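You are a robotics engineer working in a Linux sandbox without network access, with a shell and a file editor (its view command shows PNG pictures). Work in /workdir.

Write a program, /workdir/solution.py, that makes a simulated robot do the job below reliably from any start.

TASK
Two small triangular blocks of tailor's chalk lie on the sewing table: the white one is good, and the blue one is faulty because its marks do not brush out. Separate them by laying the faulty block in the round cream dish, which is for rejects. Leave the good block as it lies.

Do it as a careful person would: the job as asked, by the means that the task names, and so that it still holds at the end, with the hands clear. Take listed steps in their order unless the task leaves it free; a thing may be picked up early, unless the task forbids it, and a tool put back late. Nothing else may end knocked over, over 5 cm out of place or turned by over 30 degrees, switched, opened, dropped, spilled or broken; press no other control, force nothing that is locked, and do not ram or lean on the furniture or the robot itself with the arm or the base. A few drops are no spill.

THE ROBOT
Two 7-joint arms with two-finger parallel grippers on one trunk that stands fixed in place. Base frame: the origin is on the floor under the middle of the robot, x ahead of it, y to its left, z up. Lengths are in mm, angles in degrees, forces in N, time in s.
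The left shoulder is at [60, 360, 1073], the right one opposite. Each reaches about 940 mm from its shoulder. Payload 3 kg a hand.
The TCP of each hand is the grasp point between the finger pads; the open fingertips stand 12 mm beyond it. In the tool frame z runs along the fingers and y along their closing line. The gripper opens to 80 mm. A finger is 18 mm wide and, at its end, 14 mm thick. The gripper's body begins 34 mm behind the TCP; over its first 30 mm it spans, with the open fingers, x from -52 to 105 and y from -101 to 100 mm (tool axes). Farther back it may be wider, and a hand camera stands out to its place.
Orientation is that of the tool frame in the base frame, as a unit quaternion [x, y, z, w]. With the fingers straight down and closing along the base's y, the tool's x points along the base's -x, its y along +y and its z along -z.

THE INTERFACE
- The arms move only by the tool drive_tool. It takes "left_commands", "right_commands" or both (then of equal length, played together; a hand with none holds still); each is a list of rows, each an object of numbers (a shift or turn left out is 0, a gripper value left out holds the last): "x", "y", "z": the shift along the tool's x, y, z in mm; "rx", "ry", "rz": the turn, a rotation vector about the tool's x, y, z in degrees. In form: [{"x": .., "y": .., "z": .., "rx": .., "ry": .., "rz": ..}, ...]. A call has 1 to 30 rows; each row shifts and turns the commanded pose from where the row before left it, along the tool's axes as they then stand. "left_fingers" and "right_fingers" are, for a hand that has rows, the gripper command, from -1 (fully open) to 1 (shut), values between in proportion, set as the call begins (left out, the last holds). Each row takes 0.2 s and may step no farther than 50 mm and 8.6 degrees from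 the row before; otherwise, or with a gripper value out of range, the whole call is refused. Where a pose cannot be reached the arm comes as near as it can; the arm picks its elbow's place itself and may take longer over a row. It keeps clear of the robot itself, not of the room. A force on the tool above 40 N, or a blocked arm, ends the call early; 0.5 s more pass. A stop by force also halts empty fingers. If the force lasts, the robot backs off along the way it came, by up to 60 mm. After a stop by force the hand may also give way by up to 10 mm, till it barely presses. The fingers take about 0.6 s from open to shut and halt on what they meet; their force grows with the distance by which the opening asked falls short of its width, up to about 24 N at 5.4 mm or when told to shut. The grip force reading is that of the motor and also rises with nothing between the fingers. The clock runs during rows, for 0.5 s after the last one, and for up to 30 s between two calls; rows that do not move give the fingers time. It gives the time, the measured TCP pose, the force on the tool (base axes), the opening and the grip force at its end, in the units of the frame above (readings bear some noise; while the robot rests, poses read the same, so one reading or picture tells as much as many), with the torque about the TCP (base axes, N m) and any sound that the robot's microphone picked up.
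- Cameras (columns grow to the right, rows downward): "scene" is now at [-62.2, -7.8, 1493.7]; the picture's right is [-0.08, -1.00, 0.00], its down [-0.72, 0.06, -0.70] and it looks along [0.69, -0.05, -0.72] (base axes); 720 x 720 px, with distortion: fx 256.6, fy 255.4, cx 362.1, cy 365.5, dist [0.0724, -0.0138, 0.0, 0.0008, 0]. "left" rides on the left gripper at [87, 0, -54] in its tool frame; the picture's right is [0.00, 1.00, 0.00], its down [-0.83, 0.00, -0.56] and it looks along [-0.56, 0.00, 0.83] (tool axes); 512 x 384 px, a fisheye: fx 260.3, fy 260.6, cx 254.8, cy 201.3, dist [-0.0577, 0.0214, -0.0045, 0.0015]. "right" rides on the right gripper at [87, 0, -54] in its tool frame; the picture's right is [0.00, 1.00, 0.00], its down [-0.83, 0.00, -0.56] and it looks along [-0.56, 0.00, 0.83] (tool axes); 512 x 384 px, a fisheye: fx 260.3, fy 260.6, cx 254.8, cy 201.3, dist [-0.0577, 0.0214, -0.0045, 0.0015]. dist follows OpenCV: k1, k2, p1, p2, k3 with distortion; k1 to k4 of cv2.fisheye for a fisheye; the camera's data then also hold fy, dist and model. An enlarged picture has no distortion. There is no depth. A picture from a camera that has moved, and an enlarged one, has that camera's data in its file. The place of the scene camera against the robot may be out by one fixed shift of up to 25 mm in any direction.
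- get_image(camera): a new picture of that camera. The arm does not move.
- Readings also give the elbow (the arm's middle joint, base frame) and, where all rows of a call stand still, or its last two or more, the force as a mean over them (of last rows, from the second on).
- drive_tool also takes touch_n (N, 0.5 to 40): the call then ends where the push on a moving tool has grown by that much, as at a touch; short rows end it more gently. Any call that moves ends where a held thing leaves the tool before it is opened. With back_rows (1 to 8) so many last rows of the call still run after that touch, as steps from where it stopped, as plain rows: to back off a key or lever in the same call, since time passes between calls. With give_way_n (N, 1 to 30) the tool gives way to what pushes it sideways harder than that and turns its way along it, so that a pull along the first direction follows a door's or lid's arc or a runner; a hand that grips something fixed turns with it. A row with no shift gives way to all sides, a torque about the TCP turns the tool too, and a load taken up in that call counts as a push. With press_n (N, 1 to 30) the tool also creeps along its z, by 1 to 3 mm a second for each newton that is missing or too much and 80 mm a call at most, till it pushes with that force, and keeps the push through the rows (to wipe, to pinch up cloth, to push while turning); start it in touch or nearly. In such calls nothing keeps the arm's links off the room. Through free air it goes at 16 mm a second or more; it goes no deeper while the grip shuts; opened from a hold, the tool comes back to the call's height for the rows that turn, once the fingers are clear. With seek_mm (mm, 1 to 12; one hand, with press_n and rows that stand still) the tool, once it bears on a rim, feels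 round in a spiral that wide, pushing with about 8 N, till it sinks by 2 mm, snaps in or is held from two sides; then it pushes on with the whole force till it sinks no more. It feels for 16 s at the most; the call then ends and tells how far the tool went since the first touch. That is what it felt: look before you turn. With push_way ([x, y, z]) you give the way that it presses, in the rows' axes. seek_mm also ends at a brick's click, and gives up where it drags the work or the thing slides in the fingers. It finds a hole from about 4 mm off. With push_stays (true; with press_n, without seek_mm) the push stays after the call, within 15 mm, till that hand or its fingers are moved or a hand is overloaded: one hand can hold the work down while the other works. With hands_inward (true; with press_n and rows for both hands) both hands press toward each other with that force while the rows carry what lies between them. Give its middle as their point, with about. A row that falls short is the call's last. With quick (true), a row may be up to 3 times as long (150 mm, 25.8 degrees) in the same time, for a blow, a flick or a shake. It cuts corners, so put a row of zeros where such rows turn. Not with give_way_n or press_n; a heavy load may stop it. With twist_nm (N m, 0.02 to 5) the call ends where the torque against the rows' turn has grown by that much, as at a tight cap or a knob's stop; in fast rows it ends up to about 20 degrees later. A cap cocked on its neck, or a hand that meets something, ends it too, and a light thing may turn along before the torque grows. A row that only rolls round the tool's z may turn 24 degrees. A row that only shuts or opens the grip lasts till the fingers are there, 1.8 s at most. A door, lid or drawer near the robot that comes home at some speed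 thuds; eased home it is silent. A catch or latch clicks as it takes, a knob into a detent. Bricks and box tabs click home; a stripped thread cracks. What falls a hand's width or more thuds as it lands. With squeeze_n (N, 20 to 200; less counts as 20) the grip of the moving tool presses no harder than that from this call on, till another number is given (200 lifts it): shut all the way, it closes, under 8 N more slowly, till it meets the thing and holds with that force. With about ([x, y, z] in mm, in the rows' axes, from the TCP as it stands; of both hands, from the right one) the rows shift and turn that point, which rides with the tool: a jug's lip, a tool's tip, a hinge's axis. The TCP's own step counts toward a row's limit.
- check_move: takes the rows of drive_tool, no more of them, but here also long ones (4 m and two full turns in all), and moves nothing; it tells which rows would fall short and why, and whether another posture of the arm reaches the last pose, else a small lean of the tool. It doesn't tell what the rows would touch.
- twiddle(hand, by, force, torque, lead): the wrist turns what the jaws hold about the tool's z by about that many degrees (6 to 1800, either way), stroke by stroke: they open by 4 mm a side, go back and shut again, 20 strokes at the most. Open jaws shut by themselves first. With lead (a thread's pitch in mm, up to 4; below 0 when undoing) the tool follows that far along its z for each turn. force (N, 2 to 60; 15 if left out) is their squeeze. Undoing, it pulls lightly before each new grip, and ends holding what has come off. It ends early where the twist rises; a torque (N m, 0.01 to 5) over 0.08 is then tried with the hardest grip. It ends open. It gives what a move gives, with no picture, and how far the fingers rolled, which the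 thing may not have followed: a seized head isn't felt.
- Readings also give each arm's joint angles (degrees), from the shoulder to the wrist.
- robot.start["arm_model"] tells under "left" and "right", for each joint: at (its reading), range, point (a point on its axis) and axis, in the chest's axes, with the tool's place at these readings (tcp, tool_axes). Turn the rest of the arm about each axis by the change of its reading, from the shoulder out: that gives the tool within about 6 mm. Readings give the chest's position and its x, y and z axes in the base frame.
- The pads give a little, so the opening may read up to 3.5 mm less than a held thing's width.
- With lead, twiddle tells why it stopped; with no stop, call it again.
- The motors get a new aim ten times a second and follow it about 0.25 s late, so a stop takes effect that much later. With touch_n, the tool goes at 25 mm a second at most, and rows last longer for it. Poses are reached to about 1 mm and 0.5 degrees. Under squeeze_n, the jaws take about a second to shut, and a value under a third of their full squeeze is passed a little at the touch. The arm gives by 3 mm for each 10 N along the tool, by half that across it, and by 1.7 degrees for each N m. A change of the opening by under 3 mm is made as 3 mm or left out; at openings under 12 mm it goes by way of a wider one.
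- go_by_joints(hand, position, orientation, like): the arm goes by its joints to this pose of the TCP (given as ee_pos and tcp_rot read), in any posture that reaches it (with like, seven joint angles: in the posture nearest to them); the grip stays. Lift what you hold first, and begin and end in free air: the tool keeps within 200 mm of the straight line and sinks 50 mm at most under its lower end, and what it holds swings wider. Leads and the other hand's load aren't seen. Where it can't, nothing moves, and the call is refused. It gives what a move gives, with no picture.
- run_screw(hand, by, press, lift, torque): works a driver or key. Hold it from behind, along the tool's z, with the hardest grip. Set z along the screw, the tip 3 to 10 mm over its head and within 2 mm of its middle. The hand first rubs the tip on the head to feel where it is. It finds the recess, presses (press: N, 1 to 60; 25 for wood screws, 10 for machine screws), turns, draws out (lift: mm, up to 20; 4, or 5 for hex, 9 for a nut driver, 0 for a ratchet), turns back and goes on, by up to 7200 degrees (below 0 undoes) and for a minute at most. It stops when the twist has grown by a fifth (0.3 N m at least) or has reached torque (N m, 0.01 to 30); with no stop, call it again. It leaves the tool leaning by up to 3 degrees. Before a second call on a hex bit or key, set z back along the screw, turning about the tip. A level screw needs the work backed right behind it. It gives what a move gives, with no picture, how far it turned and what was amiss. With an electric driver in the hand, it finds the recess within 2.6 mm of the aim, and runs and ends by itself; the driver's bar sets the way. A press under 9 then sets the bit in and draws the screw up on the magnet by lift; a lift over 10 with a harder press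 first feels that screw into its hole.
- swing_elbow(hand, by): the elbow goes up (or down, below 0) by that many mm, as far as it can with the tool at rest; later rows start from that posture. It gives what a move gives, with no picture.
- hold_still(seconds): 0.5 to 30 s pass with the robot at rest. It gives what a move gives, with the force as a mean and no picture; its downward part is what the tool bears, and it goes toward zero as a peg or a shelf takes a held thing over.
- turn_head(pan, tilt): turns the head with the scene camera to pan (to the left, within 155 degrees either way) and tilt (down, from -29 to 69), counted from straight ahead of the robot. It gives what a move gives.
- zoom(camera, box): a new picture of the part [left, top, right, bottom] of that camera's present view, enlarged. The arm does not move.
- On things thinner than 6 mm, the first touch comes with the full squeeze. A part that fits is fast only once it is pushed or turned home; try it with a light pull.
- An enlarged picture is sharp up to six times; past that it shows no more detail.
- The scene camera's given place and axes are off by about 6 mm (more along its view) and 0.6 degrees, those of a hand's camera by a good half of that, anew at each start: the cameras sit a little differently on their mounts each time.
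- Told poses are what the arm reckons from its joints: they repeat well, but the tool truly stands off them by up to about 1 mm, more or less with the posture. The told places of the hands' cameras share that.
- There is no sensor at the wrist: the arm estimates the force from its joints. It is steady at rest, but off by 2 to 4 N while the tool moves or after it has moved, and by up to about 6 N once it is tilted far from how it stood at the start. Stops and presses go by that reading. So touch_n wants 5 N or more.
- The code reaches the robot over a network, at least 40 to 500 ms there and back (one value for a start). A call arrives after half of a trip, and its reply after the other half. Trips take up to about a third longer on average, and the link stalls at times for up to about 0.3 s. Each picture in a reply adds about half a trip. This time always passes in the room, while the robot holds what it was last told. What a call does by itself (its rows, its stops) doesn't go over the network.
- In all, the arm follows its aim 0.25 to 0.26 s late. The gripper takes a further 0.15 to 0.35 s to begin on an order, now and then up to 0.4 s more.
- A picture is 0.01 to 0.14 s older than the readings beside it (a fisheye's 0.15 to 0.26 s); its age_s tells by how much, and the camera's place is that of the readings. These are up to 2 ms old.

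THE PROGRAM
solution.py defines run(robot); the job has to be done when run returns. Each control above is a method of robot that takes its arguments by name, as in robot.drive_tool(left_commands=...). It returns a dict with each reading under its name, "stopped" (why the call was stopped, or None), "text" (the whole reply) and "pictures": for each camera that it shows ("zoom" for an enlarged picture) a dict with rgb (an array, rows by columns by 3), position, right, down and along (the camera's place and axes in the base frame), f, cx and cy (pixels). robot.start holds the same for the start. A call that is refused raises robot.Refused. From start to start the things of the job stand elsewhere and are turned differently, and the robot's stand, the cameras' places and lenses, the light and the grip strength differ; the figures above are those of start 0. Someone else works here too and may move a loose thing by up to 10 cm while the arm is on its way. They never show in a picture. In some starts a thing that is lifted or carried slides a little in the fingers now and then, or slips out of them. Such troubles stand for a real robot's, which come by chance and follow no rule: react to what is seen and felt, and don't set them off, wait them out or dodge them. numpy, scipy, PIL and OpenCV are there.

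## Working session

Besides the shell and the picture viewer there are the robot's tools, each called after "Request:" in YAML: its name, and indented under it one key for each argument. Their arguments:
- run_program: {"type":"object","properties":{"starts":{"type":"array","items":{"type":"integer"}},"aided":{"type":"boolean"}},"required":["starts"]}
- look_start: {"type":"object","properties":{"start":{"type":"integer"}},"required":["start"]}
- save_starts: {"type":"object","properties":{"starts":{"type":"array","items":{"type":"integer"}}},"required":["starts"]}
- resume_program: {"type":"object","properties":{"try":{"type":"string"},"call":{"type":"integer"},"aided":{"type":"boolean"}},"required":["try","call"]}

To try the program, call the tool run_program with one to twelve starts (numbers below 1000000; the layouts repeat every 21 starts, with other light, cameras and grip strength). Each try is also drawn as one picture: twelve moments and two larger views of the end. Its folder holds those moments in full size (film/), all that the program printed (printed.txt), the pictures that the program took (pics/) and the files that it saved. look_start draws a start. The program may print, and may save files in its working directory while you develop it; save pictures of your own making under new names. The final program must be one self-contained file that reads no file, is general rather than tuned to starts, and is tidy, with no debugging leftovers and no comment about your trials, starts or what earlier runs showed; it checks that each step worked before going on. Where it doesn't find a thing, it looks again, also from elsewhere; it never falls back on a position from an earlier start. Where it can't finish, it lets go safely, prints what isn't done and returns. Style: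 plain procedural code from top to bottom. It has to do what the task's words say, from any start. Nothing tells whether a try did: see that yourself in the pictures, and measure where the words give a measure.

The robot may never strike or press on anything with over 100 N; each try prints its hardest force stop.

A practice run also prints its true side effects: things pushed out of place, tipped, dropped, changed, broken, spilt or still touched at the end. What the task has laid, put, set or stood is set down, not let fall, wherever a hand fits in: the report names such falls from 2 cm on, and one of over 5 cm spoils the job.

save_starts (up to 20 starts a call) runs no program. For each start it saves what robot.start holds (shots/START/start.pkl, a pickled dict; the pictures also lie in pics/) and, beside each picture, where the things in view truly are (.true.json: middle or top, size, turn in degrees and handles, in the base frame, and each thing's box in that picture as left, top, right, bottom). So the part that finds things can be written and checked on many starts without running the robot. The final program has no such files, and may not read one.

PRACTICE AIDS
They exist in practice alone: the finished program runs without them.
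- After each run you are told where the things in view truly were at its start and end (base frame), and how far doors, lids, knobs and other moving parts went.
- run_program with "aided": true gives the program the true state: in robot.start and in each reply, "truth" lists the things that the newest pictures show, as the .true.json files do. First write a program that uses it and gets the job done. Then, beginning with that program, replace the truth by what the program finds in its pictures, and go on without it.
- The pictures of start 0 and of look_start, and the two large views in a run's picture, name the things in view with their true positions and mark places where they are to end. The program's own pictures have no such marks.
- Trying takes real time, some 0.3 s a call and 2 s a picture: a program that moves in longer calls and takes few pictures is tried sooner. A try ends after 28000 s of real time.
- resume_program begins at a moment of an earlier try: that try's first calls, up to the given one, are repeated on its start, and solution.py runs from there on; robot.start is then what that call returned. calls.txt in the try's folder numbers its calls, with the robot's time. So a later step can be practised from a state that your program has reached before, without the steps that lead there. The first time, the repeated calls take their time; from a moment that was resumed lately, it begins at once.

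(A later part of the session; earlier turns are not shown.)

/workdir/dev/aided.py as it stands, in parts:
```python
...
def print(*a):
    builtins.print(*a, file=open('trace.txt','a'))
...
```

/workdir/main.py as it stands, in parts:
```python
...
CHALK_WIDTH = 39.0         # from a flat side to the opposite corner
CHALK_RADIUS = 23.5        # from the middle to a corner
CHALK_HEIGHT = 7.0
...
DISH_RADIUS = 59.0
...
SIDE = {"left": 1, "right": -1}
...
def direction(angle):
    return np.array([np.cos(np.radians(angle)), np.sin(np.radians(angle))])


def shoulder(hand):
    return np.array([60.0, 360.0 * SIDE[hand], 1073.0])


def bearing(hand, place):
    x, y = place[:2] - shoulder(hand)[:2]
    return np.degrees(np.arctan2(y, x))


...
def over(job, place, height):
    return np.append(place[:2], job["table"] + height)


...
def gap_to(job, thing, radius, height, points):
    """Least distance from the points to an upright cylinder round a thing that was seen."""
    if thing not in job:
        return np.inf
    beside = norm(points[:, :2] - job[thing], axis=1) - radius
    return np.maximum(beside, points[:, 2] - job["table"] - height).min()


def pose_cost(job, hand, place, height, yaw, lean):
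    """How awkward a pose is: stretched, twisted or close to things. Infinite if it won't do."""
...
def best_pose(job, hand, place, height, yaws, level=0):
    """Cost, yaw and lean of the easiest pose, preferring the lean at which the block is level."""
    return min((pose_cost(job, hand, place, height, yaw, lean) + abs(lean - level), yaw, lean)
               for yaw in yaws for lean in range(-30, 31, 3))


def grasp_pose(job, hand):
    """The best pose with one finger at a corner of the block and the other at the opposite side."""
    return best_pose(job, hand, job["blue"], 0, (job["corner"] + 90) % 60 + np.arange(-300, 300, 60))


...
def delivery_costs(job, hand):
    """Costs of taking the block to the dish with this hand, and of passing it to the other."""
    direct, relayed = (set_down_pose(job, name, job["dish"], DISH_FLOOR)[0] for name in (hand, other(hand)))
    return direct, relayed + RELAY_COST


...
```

View /workdir/runs/009_start115/film.png

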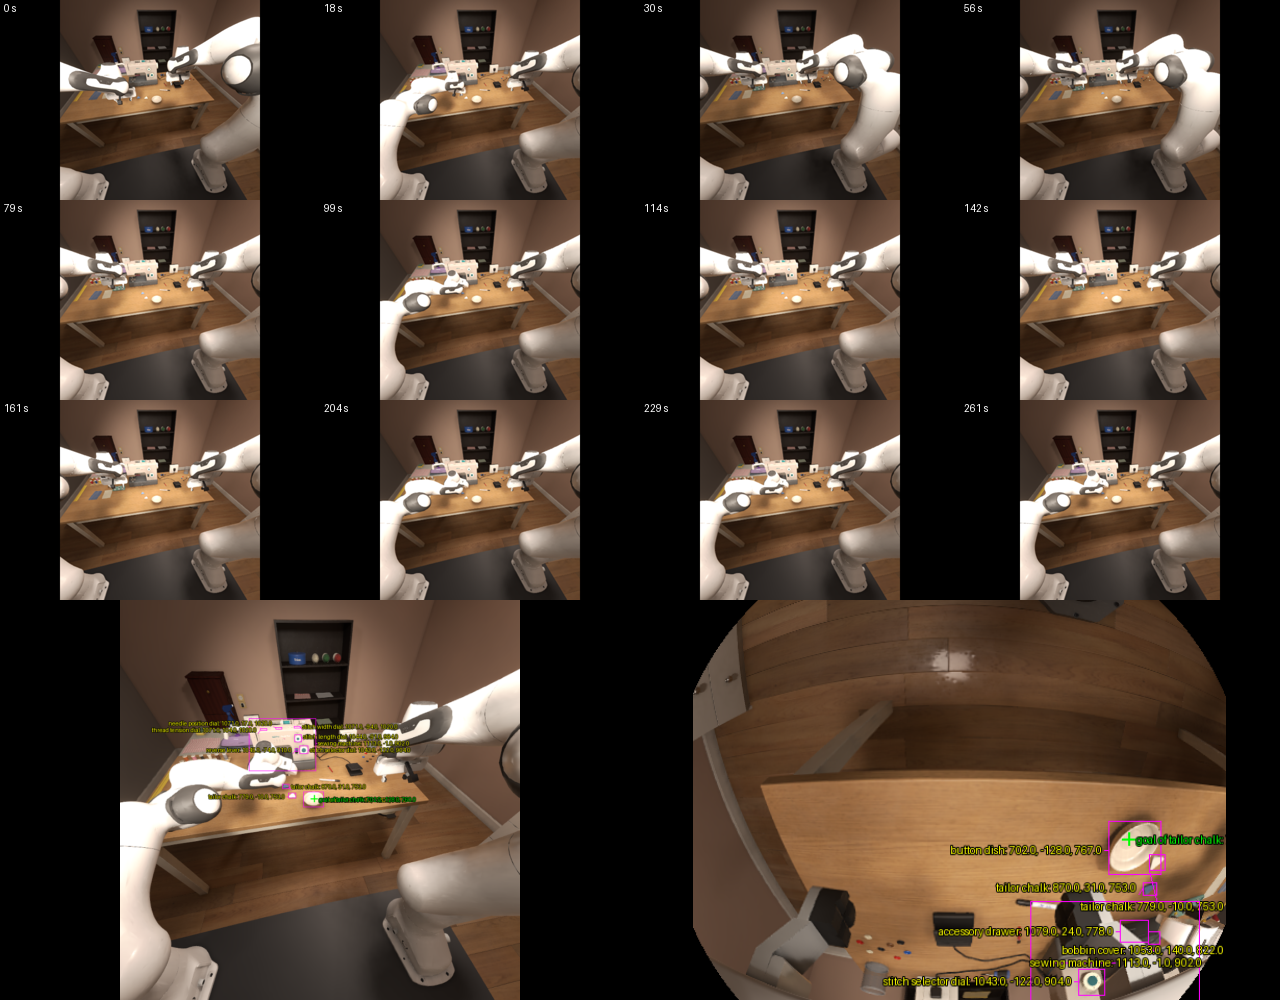

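```bash
cd /workdir && wc main.py && cat main.py
```

```text
  511  2891 22352 main.py
"""Lay the faulty blue tailor's chalk in the reject dish and leave the white one as it lies.

Lengths are in mm and angles in degrees. A hand's pose is the place and height of its
fingertips, its yaw about the vertical, and its lean about the fingers' closing line,
which keeps both tips level. `job` holds the robot, its latest readings and what was seen.
"""

import cv2
import numpy as np
from numpy.linalg import norm
from scipy.ndimage import map_coordinates
from scipy.spatial.transform import Rotation

# The things.
CHALK_WIDTH = 39.0         # from a flat side to the opposite corner
CHALK_RADIUS = 23.5        # from the middle to a corner
CHALK_HEIGHT = 7.0
CHALK_AREA = 1100.0
DISH_RADIUS = 59.0
DISH_RIM = 29.0            # height of the rim's outer edge
DISH_HEIGHT = 34.0
DISH_FLOOR = 7.0
DISH_LEDGE = 12.0          # height of the step round the floor; fingers opened below it would wedge

# The robot.
SIDE = {"left": 1, "right": -1}
FINGERS_DOWN = Rotation.from_quat([0, 1, 0, 0])
ARM_LENGTH = 719.0         # from shoulder to wrist, stretched
WRIST_BACK, WRIST_ASIDE = 207.0, 88.0
WIDE_OPEN, GRASP_OPENING, RELEASE_OPENING = 80.0, 58.0, 45.0
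PAD_OUTLINE = np.array([(9, 40, 12), (9, 50, 12), (9, 50, -3), (9, 40, -12)], float)
FINGER_POINTS = np.array([(x, side * (GRASP_OPENING / 2 + y), z) for x in (-9, 9) for side in (-1, 1)
                          for y, z in ((0, 12), (15, 12), (16, -4), (27, -20))])
BODY_POINTS = np.array([(x, y, -34) for x in np.linspace(-52, 105, 13)
                        for y in np.linspace(-101, 101, 15) if x < 55 or abs(y) < 30])

# Heights of the fingertips over the table.
HOVER, CARRY, LOW, GRASP = 95.0, 46.0, 15.0, 1.5

# Fingertip places of the left hand in the base frame; the right hand's are mirrored.
VIEWPOINTS = [(700, 230, 990), (620, 160, 1020), (760, 330, 1000), (670, 470, 980)]
PARKED = (500, 450, 1020)

# What counts as seen.
MIN_RIM_SHARE = 0.36
MIN_BLUENESS = 0.76

# What passing the block from hand to hand is worth, in degrees of lean.
RELAY_COST = 30.0

# The grid on which pictures are laid out as seen from above.
CELL = 1.5
GRID = np.moveaxis(np.mgrid[480:1040:CELL, -700:700:CELL], 0, -1)


# ---------------------------------------------------------------- moving

def direction(angle):
    return np.array([np.cos(np.radians(angle)), np.sin(np.radians(angle))])


def shoulder(hand):
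    return np.array([60.0, 360.0 * SIDE[hand], 1073.0])


def bearing(hand, place):
    x, y = place[:2] - shoulder(hand)[:2]
    return np.degrees(np.arctan2(y, x))


def tool_pose(tip, yaw, lean):
    """TCP and tool rotation that put the lowest part of the pads on either side of tip."""
    turn = Rotation.from_euler("yz", [-lean, yaw], degrees=True) * FINGERS_DOWN
    sine = np.sin(np.radians(lean))
    corner_drop = (9 - 10 * abs(sine)) * abs(sine)
    return tip - turn.apply([10 * sine, 0, 12]) + [0, 0, corner_drop], turn


def read_tool(job, hand):
    return np.array(job["now"][hand + "_ee_pos"]), Rotation.from_quat(job["now"][hand + "_tcp_rot"])


def read_hand(job, hand):
    """The hand's tip, yaw and lean, with the yaw inside the range of the last joint."""
    tcp, turn = read_tool(job, hand)
    axes = turn.as_matrix()
    lowest = bearing(hand, tcp) - 45 * SIDE[hand] - 180
    yaw = lowest + (np.degrees(np.arctan2(-axes[0, 1], axes[1, 1])) - lowest) % 360
    lean = -np.degrees(np.arcsin(axes[2, 0]))
    return tcp - tool_pose(np.zeros(3), yaw, lean)[0], yaw, lean


def move(job, hand, tip, yaw, lean, step=35, **options):
    """Drive the fingertips straight to tip, step mm a row. False if the move was stopped."""
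    start, end = np.hstack(read_hand(job, hand)), np.hstack([tip, yaw, lean])
    count = 1 + int(max(norm((end - start)[:3]) / step, norm((end - start)[3:]) / 7))
    tcp, turn = read_tool(job, hand)
    rows = []
    for pose in np.linspace(start, end, count + 1)[1:]:
        next_tcp, next_turn = tool_pose(pose[:3], *pose[3:])
        change = [*turn.inv().apply(next_tcp - tcp), *(turn.inv() * next_turn).as_rotvec(degrees=True)]
        rows.append(dict(zip(("x", "y", "z", "rx", "ry", "rz"), map(float, change))))
        tcp, turn = next_tcp, next_turn
    rows.append({})
    for first in range(0, len(rows), 30):
        job["now"] = job["robot"].drive_tool(**{hand + "_commands": rows[first:first + 30]}, **options)
        if job["now"]["stopped"]:
            return False
    return True


def over(job, place, height):
    return np.append(place[:2], job["table"] + height)


def rise(job, hand, height):
    """Lift the hand straight up, if it is lower than that height."""
    tip, yaw, lean = read_hand(job, hand)
    if tip[2] < job["table"] + height:
        move(job, hand, over(job, tip, height), yaw, lean, step=12)


def feel_down(job, hand, place, lowest, yaw, lean):
    """Creep down to a light touch. Gives its height over the table, or None if there is none."""
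    if move(job, hand, over(job, place, lowest), yaw, lean, step=1.2, touch_n=6):
        return None
    return read_hand(job, hand)[0][2] - job["table"]


def set_fingers(job, hand, opening):
    job["now"] = job["robot"].drive_tool(
        **{hand + "_commands": [{}], hand + "_fingers": 1 - 2 * opening / WIDE_OPEN})


def holding(job, hand):
    return job["now"][hand + "_opening"] > CHALK_HEIGHT / 2 and job["now"][hand + "_gripper_force"] > 5


# ---------------------------------------------------------------- seeing

def project(picture, points):
    """Columns and rows of base-frame points in a hand camera's fisheye picture."""
    x, y, z = ((points - picture["position"]) @ picture[axis] for axis in ("right", "down", "along"))
    aside = np.hypot(x, y) + 1e-9
    angle = np.arctan2(aside, z)
    scale = angle * np.polyval([*picture["dist"][::-1], 1], angle ** 2) / aside
    return picture["cx"] + picture["f"] * scale * x, picture["cy"] + picture["fy"] * scale * y


def log_colours(picture):
    """Colours on a log scale, where exposure and colour cast drop out of differences."""
    return np.log(cv2.GaussianBlur(picture["rgb"].astype(np.float32), (0, 0), 0.6) + 10)


def camera_offset(picture, tcp, turn):
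    """How far the camera sits from its told place (tool axes), by the outline of the open pads."""
    points, outward = [], []
    for a, b in zip(PAD_OUTLINE, PAD_OUTLINE[1:]):
        for mirror in ([1, 1, 1], [1, -1, 1]):
            points += list(np.linspace(a, b, 7)[1:-1] * mirror)
            outward += [np.cross([1, 0, 0], b - a) / norm(b - a) * mirror] * 5
    points, outward = tcp + turn.apply(points), turn.apply(outward)
    grey = log_colours(picture).mean(axis=2)
    best = np.zeros(3)
    for step, span in ((1.0, slice(-14, 15)), (0.2, slice(-5, 6))):
        offsets = best + step * np.mgrid[span, span, span].reshape(3, -1).T
        shifted = points - turn.apply(offsets)[:, None]
        outside, inside = (map_coordinates(grey, project(picture, shifted + gap * outward)[::-1], order=1)
                           for gap in (0.8, -0.8))
        best = offsets[np.tanh(outside - inside).sum(axis=1).argmax()]
    return best


def take_picture(job, hand):
    """A picture with the camera's place corrected. A hand's first one needs it wide open."""
    picture = job["robot"].get_image(camera=hand)["pictures"][hand]
    tcp, turn = read_tool(job, hand)
    if hand not in job["offsets"]:
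        job["offsets"][hand] = camera_offset(picture, tcp, turn)
    return dict(picture, position=picture["position"] + turn.apply(job["offsets"][hand]))


def top_view(picture, z):
    columns, rows = np.float32(project(picture, np.insert(GRID, 2, z, axis=2)))
    return cv2.remap(log_colours(picture), columns, rows, cv2.INTER_LINEAR,
                     borderMode=cv2.BORDER_REPLICATE)


def tint_over_table(picture, view):
    """How much bluer each cell of a view is than the wood that fills most of the picture."""
    colours = log_colours(picture)[picture["rgb"][..., 0] > 60]
    return view[..., 2] - view[..., 0] - np.percentile(colours[:, 2] - colours[:, 0], 40)


def fit_triangle(points):
    """Middle, direction of a corner, and the share of points outside a chalk's shape of that area."""
    middle = points.mean(axis=0)
    corner = np.degrees(np.angle(np.sum(((points - middle) @ [1, 1j]) ** 3))) / 3
    to_side = (CHALK_WIDTH - CHALK_RADIUS) * np.sqrt(len(points) * CELL ** 2 / CHALK_AREA)
    past_middle = (middle - points) @ direction(corner + np.array([0, 120, 240]))
    return middle, corner, np.mean(past_middle.max(axis=1) > to_side)


def find_chalks(picture, z):
    """All patches that keep a chalk's size and shape over several tint thresholds."""
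    view = top_view(picture, z + CHALK_HEIGHT / 2)
    tint = tint_over_table(picture, view)
    patches = []
    for threshold in np.arange(0.12, 1.0, 0.05):
        mask = cv2.morphologyEx(np.uint8(tint > threshold), cv2.MORPH_OPEN, np.ones((3, 3)))
        _, labels, stats, _ = cv2.connectedComponentsWithStats(mask)
        size = stats[:, cv2.CC_STAT_AREA] * CELL ** 2 / CHALK_AREA
        for label in np.flatnonzero((size > 0.65) & (size < 1.65)):
            cells = labels == label
            middle, corner, misfit = fit_triangle(GRID[cells])
            if misfit < 0.075:
                patches.append((middle, corner, cells))
    chalks = []
    while patches:
        same = [patch for patch in patches if norm(patch[0] - patches[0][0]) < 12]
        patches = [patch for patch in patches if norm(patch[0] - same[0][0]) >= 12]
        middle, corner, cells = same[len(same) // 2]
        around = abs(norm(GRID - middle, axis=2) - CHALK_RADIUS - 8) < 5
        darkness = np.median(view[around, 0]) - np.median(view[cells, 0])
        if len(same) > 1 and np.median(tint[cells]) - np.median(tint[around]) > 0.25:
            chalks.append({"place": middle, "corner": corner,
                           "blueness": np.median(tint[cells]) + np.clip(darkness / 2, -0.05, 0.1)})
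    return chalks


def find_rim(picture, z):
    """The best pale disc of the dish's size at height z: the share of its rim in sight, and its middle."""
    view = top_view(picture, z)
    tint = tint_over_table(picture, view)
    slopes = np.array(np.gradient(cv2.GaussianBlur(tint + view[..., 2] / 2, (0, 0), 1.0)))
    slopes /= np.hypot(*slopes) + 0.015
    reach = int(DISH_RADIUS / CELL) + 3
    spokes = CELL * np.mgrid[-reach:reach + 1, -reach:reach + 1]
    ring = np.exp(-((np.hypot(*spokes) - DISH_RADIUS) / CELL) ** 2)
    votes = -sum(cv2.filter2D(slope, -1, kernel) for slope, kernel in zip(slopes, spokes * ring))
    outward = direction(np.arange(0, 360, 3))
    discs = []
    for _ in range(4):
        cell = np.unravel_index(votes.argmax(), votes.shape)
        inside = norm(GRID - GRID[cell], axis=2) < DISH_RADIUS
        votes[inside] = 0
        rim = np.array(cell)[:, None] + outward * DISH_RADIUS / CELL
        edge = np.array([map_coordinates(slope, rim, order=1) for slope in slopes])
        falling = -np.sum(edge * outward, axis=0)
        share = np.mean(falling * (falling > 0.98 * np.hypot(*edge)))
        discs.append((share * (np.median(tint[inside]) > 0.1), GRID[cell]))
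    return max(discs, key=lambda disc: disc[0])


def note_chalks(job, pictures):
    """Note the blocks that the pictures show. True if the blue one is among them."""
    chalks = [chalk for picture in pictures for chalk in find_chalks(picture, job["table"])]
    chalks.sort(key=lambda chalk: chalk["blueness"])
    blue_seen = bool(chalks) and chalks[-1]["blueness"] > MIN_BLUENESS
    if blue_seen:
        job["blue"], job["corner"] = chalks[-1]["place"], chalks[-1]["corner"]
        chalks = [chalk for chalk in chalks if norm(chalk["place"] - job["blue"]) > CHALK_RADIUS]
    if chalks:
        job["white"] = chalks[0]["place"]
    return blue_seen


def note_dish(job, pictures):
    """Note the dish. True if the pictures show it."""
    share, middle = max((find_rim(picture, job["table"] + DISH_RIM + slack)
                         for picture in pictures for slack in (0, -2.5, 2.5)), key=lambda disc: disc[0])
    if share > MIN_RIM_SHARE:
        job["dish"] = middle
    return share > MIN_RIM_SHARE


def note_table(job, pictures):
    """Note the table's height, from how large the dish looks. True if the pictures show the dish."""
    share, rough, picture = max(((find_rim(picture, z + DISH_RIM)[0], z, picture)
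                                 for picture in pictures for z in range(640, 880, 20)), key=lambda fit: fit[0])
    if share > MIN_RIM_SHARE:
        heights = rough + np.arange(-28, 29, 4)
        shares = np.array([find_rim(picture, z + DISH_RIM)[0] for z in heights])
        job["table"] = np.average(heights, weights=np.maximum(shares - 0.85 * shares.max(), 0))
    return share > MIN_RIM_SHARE


def send_to(job, hand, tip):
    """Send an empty hand to a place high over its own side."""
    move(job, hand, np.multiply(tip, [1, SIDE[hand], 1]), 0, 0, **{hand + "_fingers": -1})


def survey(job):
    """Look down with both hands, from one viewpoint after another. True if block and dish were seen."""
    blue_seen = dish_seen = False
    for viewpoint in VIEWPOINTS:
        for hand in sorted(SIDE, key=lambda name: SIDE[name] * job["now"][name + "_ee_pos"][1]):
            send_to(job, hand, viewpoint)
        pictures = [take_picture(job, hand) for hand in SIDE]
        if "table" in job or note_table(job, pictures):
            dish_seen |= note_dish(job, pictures)
            blue_seen |= note_chalks(job, pictures)
        if blue_seen and dish_seen and "white" in job:
            break
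    return blue_seen and dish_seen


def in_dish(job):
    return norm(job["blue"] - job["dish"]) < DISH_RADIUS - CHALK_WIDTH / 2


# ---------------------------------------------------------------- planning

def other(hand):
    return "left" if hand == "right" else "right"


def gap_to(job, thing, radius, height, points):
    """Least distance from the points to an upright cylinder round a thing that was seen."""
    if thing not in job:
        return np.inf
    beside = norm(points[:, :2] - job[thing], axis=1) - radius
    return np.maximum(beside, points[:, 2] - job["table"] - height).min()


def pose_cost(job, hand, place, height, yaw, lean):
    """How awkward a pose is: stretched, twisted or close to things. Infinite if it won't do."""
    tcp, turn = tool_pose(over(job, place, height), yaw, lean)
    x, y, z = turn.inv().apply(tcp - shoulder(hand))
    spare_reach = ARM_LENGTH - np.hypot(np.hypot(x, y) - WRIST_ASIDE, z - WRIST_BACK)
    twist = (yaw - bearing(hand, place)) * SIDE[hand]
    if spare_reach < 4 or not -200 < twist < 105:
        return np.inf
    body, fingers = tcp + turn.apply(BODY_POINTS), tcp + turn.apply(FINGER_POINTS)
    gaps = [body[:, 2].min() - job["table"] - 5, gap_to(job, "dish", DISH_RADIUS, DISH_HEIGHT, body)]
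    if height == 0:
        gaps += [gap_to(job, "dish", DISH_RADIUS, DISH_HEIGHT, fingers),
                 gap_to(job, "white", CHALK_RADIUS, 2 * CHALK_HEIGHT, fingers)]
    if min(gaps) < 0:
        return np.inf
    return abs(twist) / 8 + max(0, 18 - spare_reach) + 2 * max(0, 12 - min(gaps))


def best_pose(job, hand, place, height, yaws, level=0):
    """Cost, yaw and lean of the easiest pose, preferring the lean at which the block is level."""
    return min((pose_cost(job, hand, place, height, yaw, lean) + abs(lean - level), yaw, lean)
               for yaw in yaws for lean in range(-30, 31, 3))


def grasp_pose(job, hand):
    """The best pose with one finger at a corner of the block and the other at the opposite side."""
    return best_pose(job, hand, job["blue"], 0, (job["corner"] + 90) % 60 + np.arange(-300, 300, 60))


def set_down_pose(job, hand, place, floor, level=0):
    return best_pose(job, hand, place, floor, bearing(hand, place) + np.arange(-180, 181, 45), level)


def delivery_costs(job, hand):
    """Costs of taking the block to the dish with this hand, and of passing it to the other."""
    direct, relayed = (set_down_pose(job, name, job["dish"], DISH_FLOOR)[0] for name in (hand, other(hand)))
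    return direct, relayed + RELAY_COST


def choose_hand(job):
    costs = {hand: grasp_pose(job, hand)[0] + min(delivery_costs(job, hand)) for hand in SIDE}
    hand = min(costs, key=costs.get)
    return hand if np.isfinite(costs[hand]) else None


def destination(job, hand):
    """Place and floor height for the held block: the dish, or else bare table that both hands reach."""
    direct, relayed = delivery_costs(job, hand)
    if direct < relayed:
        return job["dish"], DISH_FLOOR
    spots = [over(job, (x, y), 0)[None] for x in (700, 740, 660) for y in (0, -40, 40, -80, 80)]
    room = [min(gap_to(job, "dish", DISH_RADIUS, 0, spot), gap_to(job, "white", CHALK_RADIUS, 0, spot), 65)
            for spot in spots]
    return spots[np.argmax(room)][0, :2], 0


def route(job, start, end):
    """Waypoints that lead past the white block instead of over it."""
    length = norm(end - start)
    if "white" in job and length > CHALK_WIDTH:
        along = (end - start) / length
        across = np.array([-along[1], along[0]])
        ahead, aside = np.array([along, across]) @ (job["white"] - start)
        if 0 < ahead < length and abs(aside) < 50:
            return [job["white"] - np.copysign(65, aside) * across, end]
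    return [end]


# ---------------------------------------------------------------- the job

def grasp_place(job, yaw):
    """Halfway between the corner and the flat side on which the fingers close."""
    toward_corner = np.cos(np.radians(3 * (yaw + 90 - job["corner"])))
    return job["blue"] + (CHALK_RADIUS - CHALK_WIDTH / 2) * toward_corner * direction(yaw + 90)


def sees_block_near(job, hand, place):
    """Look with this hand and note what shows. True if the blue block lies by that place."""
    pictures = [take_picture(job, hand)]
    note_dish(job, pictures)
    return note_chalks(job, pictures) and norm(job["blue"] - place) < 15


def pick_up(job, hand):
    """Pinch the blue block off the table. True if it is in the hand, at carrying height."""
    _, yaw, lean = grasp_pose(job, hand)
    move(job, hand, over(job, job["blue"], HOVER), yaw, lean)
    set_fingers(job, hand, GRASP_OPENING)
    if not sees_block_near(job, hand, job["blue"]):
        return False

    cost, yaw, lean = grasp_pose(job, hand)
    place = grasp_place(job, yaw)
    if not (np.isfinite(cost)
            and move(job, hand, over(job, place, CARRY), yaw, lean, step=15)
            and move(job, hand, over(job, place, LOW), yaw, lean, step=4, touch_n=7)
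            and sees_block_near(job, hand, place)):
        return False

    touch = feel_down(job, hand, place, -LOW, yaw, lean)
    if touch is None:
        return False
    job["table"] += touch
    move(job, hand, over(job, place, GRASP), yaw, lean)
    if sees_block_near(job, hand, place):
        if norm(grasp_place(job, yaw) - place) > 3.5:
            move(job, hand, over(job, grasp_place(job, yaw), GRASP), yaw, lean, step=3)
        set_fingers(job, hand, 0)
        if abs(job["now"][hand + "_opening"] - CHALK_WIDTH) < 5:
            rise(job, hand, CARRY)
            return holding(job, hand)
        set_fingers(job, hand, GRASP_OPENING)
    job["table"] -= touch  # without a grip, nothing shows that it was the table that was touched
    return False


def carry(job, hand, place, floor, level):
    """Carry the block, just clear of the dish's rim, to above a place. True if it is still held."""
    _, yaw, lean = set_down_pose(job, hand, place, floor, level)
    height = CARRY + CHALK_RADIUS * abs(np.sin(np.radians(lean - level)))
    for waypoint in route(job, read_hand(job, hand)[0][:2], place):
        if holding(job, hand):
            move(job, hand, over(job, waypoint, height), yaw, lean, step=20)
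    return holding(job, hand)


def set_down(job, hand, place, floor, insist):
    """Lower the block till it touches, and let go.

    The hand keeps it if nothing is there or, unless it insists, if the touch comes too early.
    """
    _, yaw, lean = read_hand(job, hand)
    if move(job, hand, over(job, place, floor + LOW), yaw, lean, step=4, touch_n=7):
        touch = feel_down(job, hand, place, floor - 5, yaw, lean)
    else:
        touch = read_hand(job, hand)[0][2] - job["table"]
    if holding(job, hand) and touch is not None and (insist or touch < floor + LOW):
        rise(job, hand, max(touch + 2, DISH_LEDGE + 2.5) if floor else touch + 0.5)
        set_fingers(job, hand, RELEASE_OPENING)
    rise(job, hand, CARRY)


def deliver(job, hand):
    """Take the held block to its destination, or back where it lay if that can't be done."""
    origin, _, level = read_hand(job, hand)
    lowered_before = False
    for _ in range(5):
        place, floor = destination(job, hand)
        if not carry(job, hand, place, floor, level):
            return
        pictures = [take_picture(job, hand)]
        note_chalks(job, pictures)
        if not note_dish(job, pictures) and floor:
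            rise(job, hand, 2 * HOVER)
            if note_dish(job, [take_picture(job, name) for name in SIDE]):
                continue
            break
        latest, floor = destination(job, hand)
        if norm(latest - place) < 10 and carry(job, hand, latest, floor, level):
            set_down(job, hand, latest, floor, insist=lowered_before)
            lowered_before = True
    if carry(job, hand, origin[:2], 0, level):
        set_down(job, hand, origin[:2], 0, insist=True)


def reject_blue_block(job):
    """Gives None once the blue block is seen in the dish, or else what went wrong."""
    for _ in range(10):
        if not survey(job):
            return "the blue block or the dish can't be found"
        if in_dish(job):
            return None
        hand = choose_hand(job)
        if hand is None:
            return "neither hand can get at the blue block or the dish"
        send_to(job, other(hand), PARKED)
        if pick_up(job, hand):
            deliver(job, hand)
        rise(job, hand, HOVER)
    return "the blue block could not be brought into the dish"


def run(robot):
    job = {"robot": robot, "now": robot.start, "offsets": {}}
    trouble = reject_blue_block(job)
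    print(f"Not done: {trouble}." if trouble else "Done: the blue block lies in the dish.")
```

```bash
cd /workdir && cat dev/trace.py && ls runs && ls dev
```

```text
def _wrap(name):
    f=globals()[name]
    def g(job,*a,**k):
        r=f(job,*a,**k); n=job['now']
        fmt=lambda v: 'pics' if isinstance(v,list) and v and isinstance(v[0],dict) else v if isinstance(v,(str,bool,type(None))) else np.round(np.hstack([v]).astype(float),1).tolist()
        x=''
        if name in('move','set_fingers'): x=(fmt(np.hstack(read_hand(job,a[0]))),n[a[0]+'_opening'],(n['stopped'] or '')[:75])
        if name.startswith('note'): x={q:fmt(job[q]) for q in {'note_dish':['dish'],'note_table':['table'],'note_chalks':['blue','corner','white']}[name] if q in job}
        if name=='set_fingers' and 'truth' in n: x=(x,[(t['centre'],t['tilt']) for t in n['truth'][:2]])
        with open('trace.txt','a') as o: print(n['t'],name,*map(fmt,a),'=>',fmt(r),x,file=o)
        return r
    globals()[name]=g
for _n in('move','set_fingers','note_dish','note_chalks','note_table','pick_up','choose_hand','feel_down','deliver'): _wrap(_n)
003_start0
006_start0
006_start9
007_start14
008_start1
008_start11
008_start19
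008_start2
008_start38
008_start6
009_start105
009_start108
009_start109
009_start110
009_start112
009_start113
009_start114
009_start115
a.png
aided.py
b.png
fmt.py
g0.png
g1.png
g2.png
g3.png
geo.py
list.py
m1.py
m2.py
m3.py
m4.py
m5.py
m6.py
m7.py
plot.py
see.py
trace.py
```

```bash
cd /workdir && cat dev/list.py; ls shots/0 shots/0/pics; cat shots/0/pics/*scene*.true.json | head -60; python3 - <<'E'
import json,glob,numpy as np
for s in range(0,42):
    f=glob.glob(f'shots/{s}/pics/*scene*.true.json')
    d=json.load(open(f[0]))
    t=d if isinstance(d,list) else d.get('things',d)
    out=[]
    for x in t[:3]:
        c=np.array(x.get('centre',x.get('top')))
        r=[np.hypot(c[0]-60,c[1]-360*k) for k in(1,-1)]
        out.append(f"{x['name'][:10]:10s} {c[0]:5.0f} {c[1]:5.0f} L{r[0]:4.0f} R{r[1]:4.0f}")
    print(s,' | '.join(out))
E
```

```text
import pickle,json,numpy as np
from PIL import Image
for s in range(40):
    d=pickle.load(open(f'shots/{s}/start.pkl','rb'))
    th={}
    for c in ['scene','left','right']:
        for t in json.load(open(f'shots/{s}/pics/000_{c}.true.json'))['things']:
            th.setdefault(tuple(t['centre']),[t,''])[1]+=c[0]
    print(s,d['left_ee_pos'],d['right_ee_pos'],d['head pan, tilt'],d['chest position'],d['pictures']['scene']['position'])
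    for k,(t,c) in th.items(): print('    ',t['name'],k,t.get('size'),t.get('yaw'),t.get('foot_top_z'),c)
for g in range(4):
    im=Image.new('RGB',(1536,384*5+0))
    for i in range(5):
        s=g*5+i+1
        d=pickle.load(open(f'shots/{s}/start.pkl','rb'))['pictures']
        im.paste(Image.fromarray(d['scene']['rgb']).crop((160,180,560,480)).resize((512,384)),(0,384*i))
        im.paste(Image.fromarray(d['left']['rgb']),(512,384*i))
        im.paste(Image.fromarray(d['right']['rgb']),(1024,384*i))
    im.save(f'dev/g{g}.png')
shots/0:
pics
start.pkl

shots/0/pics:
000_left.json
000_left.png
000_left.true.json
000_right.json
000_right.png
000_right.true.json
000_scene.json
000_scene.png
000_scene.true.json
{"time_s": 0.0, "things": [{"name": "tailor chalk", "centre": [738.0, 92.0, 753.0], "size": [42.0, 39.0, 7.0], "yaw": -41.0, "tilt": 0, "foot_top_z": [750.0, 757.0], "box": [323, 348, 332, 355]}, {"name": "button dish", "centre": [702.0, -117.0, 767.0], "size": [116.0, 113.0, 34.0], "yaw": -16.0, "tilt": 0, "foot_top_z": [750.0, 784.0], "box": [362, 340, 390, 360]}, {"name": "tailor chalk", "centre": [855.0, -9.0, 753.0], "size": [42.0, 39.0, 7.0], "yaw": -113.0, "tilt": 0, "foot_top_z": [750.0, 757.0], "box": [343, 329, 352, 336]}]}0 tailor cha   738    92 L 729 R 815 | button dis   702  -117 L 800 R 686 | tailor cha   855    -9 L 876 R 869
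1 tailor cha   818    44 L 821 R 859 | button dis   670   -19 L 718 R 699 | tailor cha   671   473 L 621 R1033
2 tailor cha   732   135 L 709 R 835 | button dis   727  -480 L1073 R 678 | tailor cha   664  -204 L 826 R 624
3 tailor cha   641    40 L 663 R 705 | button dis   725  -272 L 917 R 671 | tailor cha   740   261 L 687 R 921
4 tailor cha   704   143 L 680 R 817 | button dis   807  -273 L 979 R 752 | tailor cha   718   460 L 666 R1051
5 tailor cha   698   172 L 665 R 831 | button dis   741    -3 L 772 R 769 | tailor cha   786   196 L 744 R 914
6 tailor cha   852   230 L 803 R 988 | button dis   817    22 L 829 R 848 | tailor cha   685   342 L 625 R 940
7 tailor cha   696     8 L 727 R 735 | button dis   745  -346 L 984 R 685 | tailor cha   867   368 L 807 R1087
8 tailor cha   620   256 L 570 R 832 | button dis   789   100 L 774 R 862 | tailor cha   738   339 L 678 R 974
9 tailor cha   662   314 L 604 R 904 | button dis   786  -131 L 876 R 761 | tailor cha   857   304 L 799 R1037
10 tailor cha   795    85 L 785 R 859 | button dis   702  -128 L 806 R 683 | tailor cha   779   -10 L 809 R 800
11 tailor cha   851  -203 L 971 R 806 | button dis   692  -182 L 833 R 657 | tailor cha   668   282 L 613 R 884
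12 tailor cha   744  -203 L 886 R 702 | button dis   659  -366 L 941 R 599 | tailor cha   801   -42 L 843 R 806
13 tailor cha   873   333 L 813 R1068 | button dis   737   -34 L 783 R 751 | tailor cha   745   494 L 698 R1095
14 tailor cha   712   102 L 701 R 799 | button dis   704  -129 L 809 R 684 | tailor cha   788    41 L 795 R 831
15 tailor cha   839   224 L 791 R 974 | button dis   765    54 L 769 R 818 | tailor cha   621   450 L 568 R 985
16 tailor cha   746    70 L 745 R 810 | button dis   700  -221 L 864 R 655 | tailor cha   720   145 L 694 R 831
17 tailor cha   748   -55 L 803 R 753 | button dis   779  -249 L 942 R 728 | tailor cha   828   -63 L 877 R 823
18 tailor cha   721    -4 L 755 R 751 | button dis   667  -297 L 894 R 610 | tailor cha   670   115 L 657 R 773
19 tailor cha   881   336 L 821 R1076 | button dis   719    19 L 742 R 760 | tailor cha   679   389 L 620 R 972
20 tailor cha   803   161 L 769 R 907 | button dis   765   -16 L 799 R 784 | tailor cha   741   227 L 694 R 899
21 tailor cha   738    92 L 729 R 815 | button dis   702  -117 L 800 R 686 | tailor cha   855    -9 L 876 R 869
22 tailor cha   818    44 L 821 R 859 | button dis   670   -19 L 718 R 699 | tailor cha   671   473 L 621 R1033
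23 tailor cha   732   135 L 709 R 835 | button dis   727  -480 L1073 R 678 | tailor cha   664  -204 L 826 R 624
24 tailor cha   641    40 L 663 R 705 | button dis   725  -272 L 917 R 671 | tailor cha   740   261 L 687 R 921
25 tailor cha   704   143 L 680 R 817 | button dis   807  -273 L 979 R 752 | tailor cha   718   460 L 666 R1051
26 tailor cha   698   172 L 665 R 831 | button dis   741    -3 L 772 R 769 | tailor cha   786   196 L 744 R 914
27 tailor cha   852   230 L 803 R 988 | button dis   817    22 L 829 R 848 | tailor cha   685   342 L 625 R 940
28 tailor cha   696     8 L 727 R 735 | button dis   745  -346 L 984 R 685 | tailor cha   867   368 L 807 R1087
29 tailor cha   620   256 L 570 R 832 | button dis   789   100 L 774 R 862 | tailor cha   738   339 L 678 R 974
30 tailor cha   662   314 L 604 R 904 | button dis   786  -131 L 876 R 761 | tailor cha   857   304 L 799 R1037
31 tailor cha   795    85 L 785 R 859 | button dis   702  -128 L 806 R 683 | tailor cha   779   -10 L 809 R 800
32 tailor cha   851  -203 L 971 R 806 | button dis   692  -182 L 833 R 657 | tailor cha   668   282 L 613 R 884
33 tailor cha   744  -203 L 886 R 702 | button dis   659  -366 L 941 R 599 | tailor cha   801   -42 L 843 R 806
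34 tailor cha   873   334 L 813 R1069 | button dis   737   -34 L 783 R 751 | tailor cha   745   494 L 698 R1095
35 tailor cha   712   102 L 701 R 799 | button dis   704  -129 L 809 R 684 | tailor cha   788    41 L 795 R 831
36 tailor cha   839   224 L 791 R 974 | button dis   765    54 L 769 R 818 | tailor cha   621   450 L 568 R 985
37 tailor cha   746    70 L 745 R 810 | button dis   700  -221 L 864 R 655 | tailor cha   720   145 L 694 R 831
38 tailor cha   748   -55 L 803 R 753 | button dis   779  -249 L 942 R 728 | tailor cha   828   -63 L 877 R 823
39 tailor cha   721    -4 L 755 R 751 | button dis   667  -297 L 894 R 610 | tailor cha   670   115 L 657 R 773
40 tailor cha   881   336 L 821 R1076 | button dis   719    19 L 742 R 760 | tailor cha   679   389 L 620 R 972
41 tailor cha   803   161 L 769 R 907 | button dis   765   -16 L 799 R 784 | tailor cha   741   227 L 694 R 899
```

```bash
cd /workdir && head -60 runs/009_start115/trace.txt; ls runs/009_start115 runs/009_start115/film
```

```text
2.2 move left [700.0, 230.0, 990.0] [0.0] [0.0] => True ([700.0, 231.2, 989.2, 0.0, -0.2], 79.9, '')
4.1 move right [700.0, -230.0, 990.0] [0.0] [0.0] => True ([700.2, -229.8, 989.5, 0.0, -0.0], 79.9, '')
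4.1 note_table pics => [1.0] {'table': [752.1]}
4.1 note_dish pics => [1.0] {'dish': [700.5, -125.5]}
4.1 note_chalks pics => [1.0] {'blue': [792.5, 81.5], 'corner': [10.0], 'white': [774.1, -8.0]}
4.1 choose_hand => left 
11.2 move right [500.0, -450.0, 1020.0] [0.0] [0.0] => True ([500.7, -450.4, 1020.5, 0.0, 0.1], 79.9, '')
13.8 move left [792.5, 81.5, 847.1] [-20.0] [0.0] => True ([793.1, 81.1, 847.1, -20.0, -0.0], 79.9, '')
15.4 set_fingers left [58.0] => None ([793.2, 81.4, 847.4, -19.9, 0.1], 58.1, '')
15.4 note_dish pics => [1.0] {'dish': [700.5, -127.0]}
15.4 note_chalks pics => [1.0] {'blue': [793.0, 82.9], 'corner': [10.8], 'white': [771.6, -6.3]}
18.2 move left [791.6, 79.1, 798.1] [-19.2] [0.0] => True ([791.5, 79.3, 798.2, -19.5, 0.2], 58.1, '')
20.9 move left [791.6, 79.1, 767.1] [-19.2] [0.0] => True ([791.7, 79.2, 767.1, -18.9, 0.1], 58.1, '')
20.9 note_dish pics => [0.0] {'dish': [700.5, -127.0]}
20.9 note_chalks pics => [1.0] {'blue': [862.9, 32.1], 'corner': [9.2], 'white': [771.3, -4.6]}
20.9 pick_up left => False 
24.4 move left [791.7, 79.2, 847.1] [-18.9] [0.1] => True ([791.9, 79.0, 846.5, -18.9, 0.1], 58.1, '')
26.9 move left [700.0, 230.0, 990.0] [0.0] [0.0] => True ([700.3, 229.7, 990.9, 0.0, -0.3], 79.9, '')
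29.9 move right [700.0, -230.0, 990.0] [0.0] [0.0] => True ([699.6, -230.4, 989.1, 0.0, 0.0], 79.9, '')
29.9 note_dish pics => [1.0] {'dish': [700.5, -127.0]}
29.9 note_chalks pics => [1.0] {'blue': [865.6, 29.0], 'corner': [9.1], 'white': [770.5, -8.2]}
29.9 choose_hand => left 
34.7 move right [500.0, -450.0, 1020.0] [0.0] [0.0] => True ([500.1, -450.9, 1019.9, 0.0, 0.1], 79.9, '')
41.7 move left [865.6, 29.0, 847.1] [-200.9] [-30.0] => True ([867.4, 30.1, 847.0, -200.8, -30.1], 79.9, '')
43.0 set_fingers left [58.0] => None ([867.2, 29.7, 847.2, -200.8, -30.1], 58.1, '')
43.0 note_dish pics => [1.0] {'dish': [706.5, -130.0]}
43.0 note_chalks pics => [1.0] {'blue': [875.4, 26.4], 'corner': [8.8], 'white': [770.5, -8.2]}
43.0 pick_up left => False 
52.1 move left [700.0, 230.0, 990.0] [0.0] [0.0] => True ([699.7, 230.4, 989.9, 0.1, 0.1], 79.9, '')
55.3 move right [700.0, -230.0, 990.0] [0.0] [0.0] => True ([700.0, -229.3, 990.6, 0.0, -0.0], 79.9, '')
55.3 note_dish pics => [1.0] {'dish': [700.5, -127.0]}
55.3 note_chalks pics => [1.0] {'blue': [865.5, 29.3], 'corner': [9.2], 'white': [770.4, -8.0]}
55.3 choose_hand => left 
60.0 move right [500.0, -450.0, 1020.0] [0.0] [0.0] => True ([500.1, -450.5, 1020.0, 0.0, 0.1], 79.9, '')
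68.2 move left [865.5, 29.3, 847.1] [-200.8] [-30.0] => True ([865.2, 29.4, 846.6, -200.7, -29.7], 79.9, '')
69.7 set_fingers left [58.0] => None ([865.2, 29.4, 846.6, -200.7, -29.7], 58.1, '')
69.7 note_dish pics => [1.0] {'dish': [703.5, -133.0]}
69.7 note_chalks pics => [1.0] {'blue': [875.1, 26.4], 'corner': [8.6], 'white': [770.4, -8.0]}
69.7 pick_up left => False 
72.0 move left [865.2, 29.4, 847.1] [-200.7] [-29.7] => True ([865.3, 29.5, 847.4, -200.7, -29.7], 58.1, '')
78.9 move left [700.0, 230.0, 990.0] [0.0] [0.0] => True ([700.0, 230.5, 989.1, -0.1, 0.5], 79.9, '')
82.1 move right [700.0, -230.0, 990.0] [0.0] [0.0] => True ([699.9, -229.9, 990.6, 0.0, 0.1], 79.9, '')
82.1 note_dish pics => [1.0] {'dish': [700.5, -127.0]}
82.1 note_chalks pics => [1.0] {'blue': [865.8, 29.3], 'corner': [9.0], 'white': [774.0, -8.1]}
82.1 choose_hand => left 
86.8 move right [500.0, -450.0, 1020.0] [0.0] [0.0] => True ([500.3, -450.8, 1020.1, 0.0, 0.1], 79.9, '')
95.0 move left [865.8, 29.3, 847.1] [-201.0] [-30.0] => True ([866.3, 29.9, 845.5, -200.7, -29.8], 79.9, '')
96.6 set_fingers left [58.0] => None ([866.3, 29.9, 845.5, -200.7, -29.8], 58.1, '')
96.6 note_dish pics => [1.0] {'dish': [703.5, -134.5]}
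96.6 note_chalks pics => [1.0] {'blue': [875.2, 26.6], 'corner': [8.6], 'white': [774.0, -8.1]}
96.6 pick_up left => False 
98.9 move left [866.3, 29.9, 847.1] [-200.7] [-29.8] => True ([866.3, 29.9, 847.9, -200.7, -29.8], 58.1, '')
105.9 move left [700.0, 230.0, 990.0] [0.0] [0.0] => True ([700.4, 229.8, 989.6, -0.3, 0.0], 79.9, '')
109.0 move right [700.0, -230.0, 990.0] [0.0] [0.0] => True ([699.6, -229.8, 990.2, 0.0, -0.0], 79.9, '')
109.0 note_dish pics => [1.0] {'dish': [700.5, -127.0]}
109.0 note_chalks pics => [1.0] {'blue': [865.7, 29.0], 'corner': [8.2], 'white': [774.0, -8.1]}
109.0 choose_hand => left 
113.7 move right [500.0, -450.0, 1020.0] [0.0] [0.0] => True ([499.8, -450.6, 1020.3, 0.0, 0.1], 79.9, '')
122.0 move left [865.7, 29.0, 847.1] [-201.8] [-30.0] => True ([866.6, 30.6, 846.8, -201.6, -30.0], 79.9, '')
123.6 set_fingers left [58.0] => None ([866.6, 30.6, 846.8, -201.6, -30.0], 58.1, '')
runs/009_start115:
calls.txt
film
film.png
pics
printed.txt
solution.py
trace.txt

runs/009_start115/film:
00_0s.png
01_18s.png
02_30s.png
03_56s.png
04_79s.png
05_99s.png
06_114s.png
07_142s.png
08_161s.png
09_204s.png
10_229s.png
11_261s.png
```

```bash
cd /workdir && cp main.py dev/main_v1.py && python3 - <<'E'
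import re
s=open('main.py').read()

s=s.replace('''# What passing the block from hand to hand is worth, in degrees of lean.
RELAY_COST = 30.0
''','''# What it is worth, in degrees of lean, not to pass the block from hand to hand, and not to slide it.
RELAY_COST, SLIDE_COST = 30.0, 20.0
''')

s=s.replace('''def best_pose(job, hand, place, height, yaws, level=0):
    """Cost, yaw and lean of the easiest pose, preferring the lean at which the block is level."""
    return min((pose_cost(job, hand, place, height, yaw, lean) + abs(lean - level), yaw, lean)
               for yaw in yaws for lean in range(-30, 31, 3))
''','''def best_pose(job, hand, place, height, yaws, level=0, max_lean=30):
    """Cost, yaw and lean of the easiest pose, preferring the lean at which the block is level."""
    return min((pose_cost(job, hand, place, height, yaw, lean) + abs(lean - level), yaw, lean)
               for yaw in yaws for lean in range(-max_lean, max_lean + 1, 3))
''')

s=s.replace('''def set_down_pose(job, hand, place, floor, level=0):''','''def slide_place(job, hand):
    """Where the fingertips bear on the block to slide it: on the near half of its top."""
    return job["blue"] - CHALK_WIDTH / 5 * direction(bearing(hand, job["blue"]))


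def slide_pose(job, hand):
    yaws = bearing(hand, job["blue"]) + np.array([-180, 0, 180])
    cost, yaw, lean = best_pose(job, hand, slide_place(job, hand), CHALK_HEIGHT, yaws, max_lean=42)
    return cost + SLIDE_COST, yaw, lean


def set_down_pose(job, hand, place, floor, level=0):''')

s=s.replace('''    costs = {hand: grasp_pose(job, hand)[0] + min(delivery_costs(job, hand)) for hand in SIDE}
''','''    costs = {hand: min(grasp_pose(job, hand), slide_pose(job, hand))[0] + min(delivery_costs(job, hand))
             for hand in SIDE}
''')

s=s.replace('''def destination(job, hand):''','''def roomy_place(job, places):
    """The first of the places that is well clear of the dish and the white block, or else the clearest."""
    spots = [over(job, place, 0)[None] for place in places]
    room = [min(gap_to(job, "dish", DISH_RADIUS, 0, spot), gap_to(job, "white", CHALK_RADIUS, 0, spot), 65)
            for spot in spots]
    return spots[np.argmax(room)][0, :2]


def destination(job, hand):''')
s=s.replace('''    spots = [over(job, (x, y), 0)[None] for x in (700, 740, 660) for y in (0, -40, 40, -80, 80)]
    room = [min(gap_to(job, "dish", DISH_RADIUS, 0, spot), gap_to(job, "white", CHALK_RADIUS, 0, spot), 65)
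            for spot in spots]
    return spots[np.argmax(room)][0, :2], 0
''','''    return roomy_place(job, [(x, y) for x in (700, 740, 660) for y in (0, -40, 40, -80, 80)]), 0
''')
open('main.py','w').write(s)
E
cat > dev/reach.py <<'E'
import sys; sys.path.insert(0,'.')
from main import *
job={'table':750.}
for off in (0,10,20,30):
  row=[]
  for lean in (0,15,21,30,36,39,42,45):
    best=0
    for r in range(780,920):
        p=shoulder('left')[:2]+r*direction(-20)
        if np.isfinite(pose_cost(job,'left',p,0,-200+off,-lean)): best=r
    b2=0
    for r in range(780,920):
        p=shoulder('left')[:2]+r*direction(-20)
        if np.isfinite(pose_cost(job,'left',p,7,-200+off,-lean)): b2=r
    row.append((lean,best,b2))
  print(off,row)
E
python3 dev/reach.py
```

```text
0 [(0, 795, 796), (15, 841, 843), (21, 857, 858), (30, 875, 876), (36, 883, 885), (39, 887, 889), (42, 889, 891), (45, 0, 893)]
10 [(0, 795, 796), (15, 841, 842), (21, 856, 857), (30, 874, 875), (36, 882, 884), (39, 886, 888), (42, 888, 890), (45, 0, 892)]
20 [(0, 795, 796), (15, 839, 840), (21, 853, 854), (30, 870, 872), (36, 879, 881), (39, 883, 885), (42, 886, 888), (45, 0, 890)]
30 [(0, 795, 796), (15, 835, 836), (21, 849, 850), (30, 865, 867), (36, 873, 875), (39, 877, 879), (42, 880, 882), (45, 0, 885)]
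```

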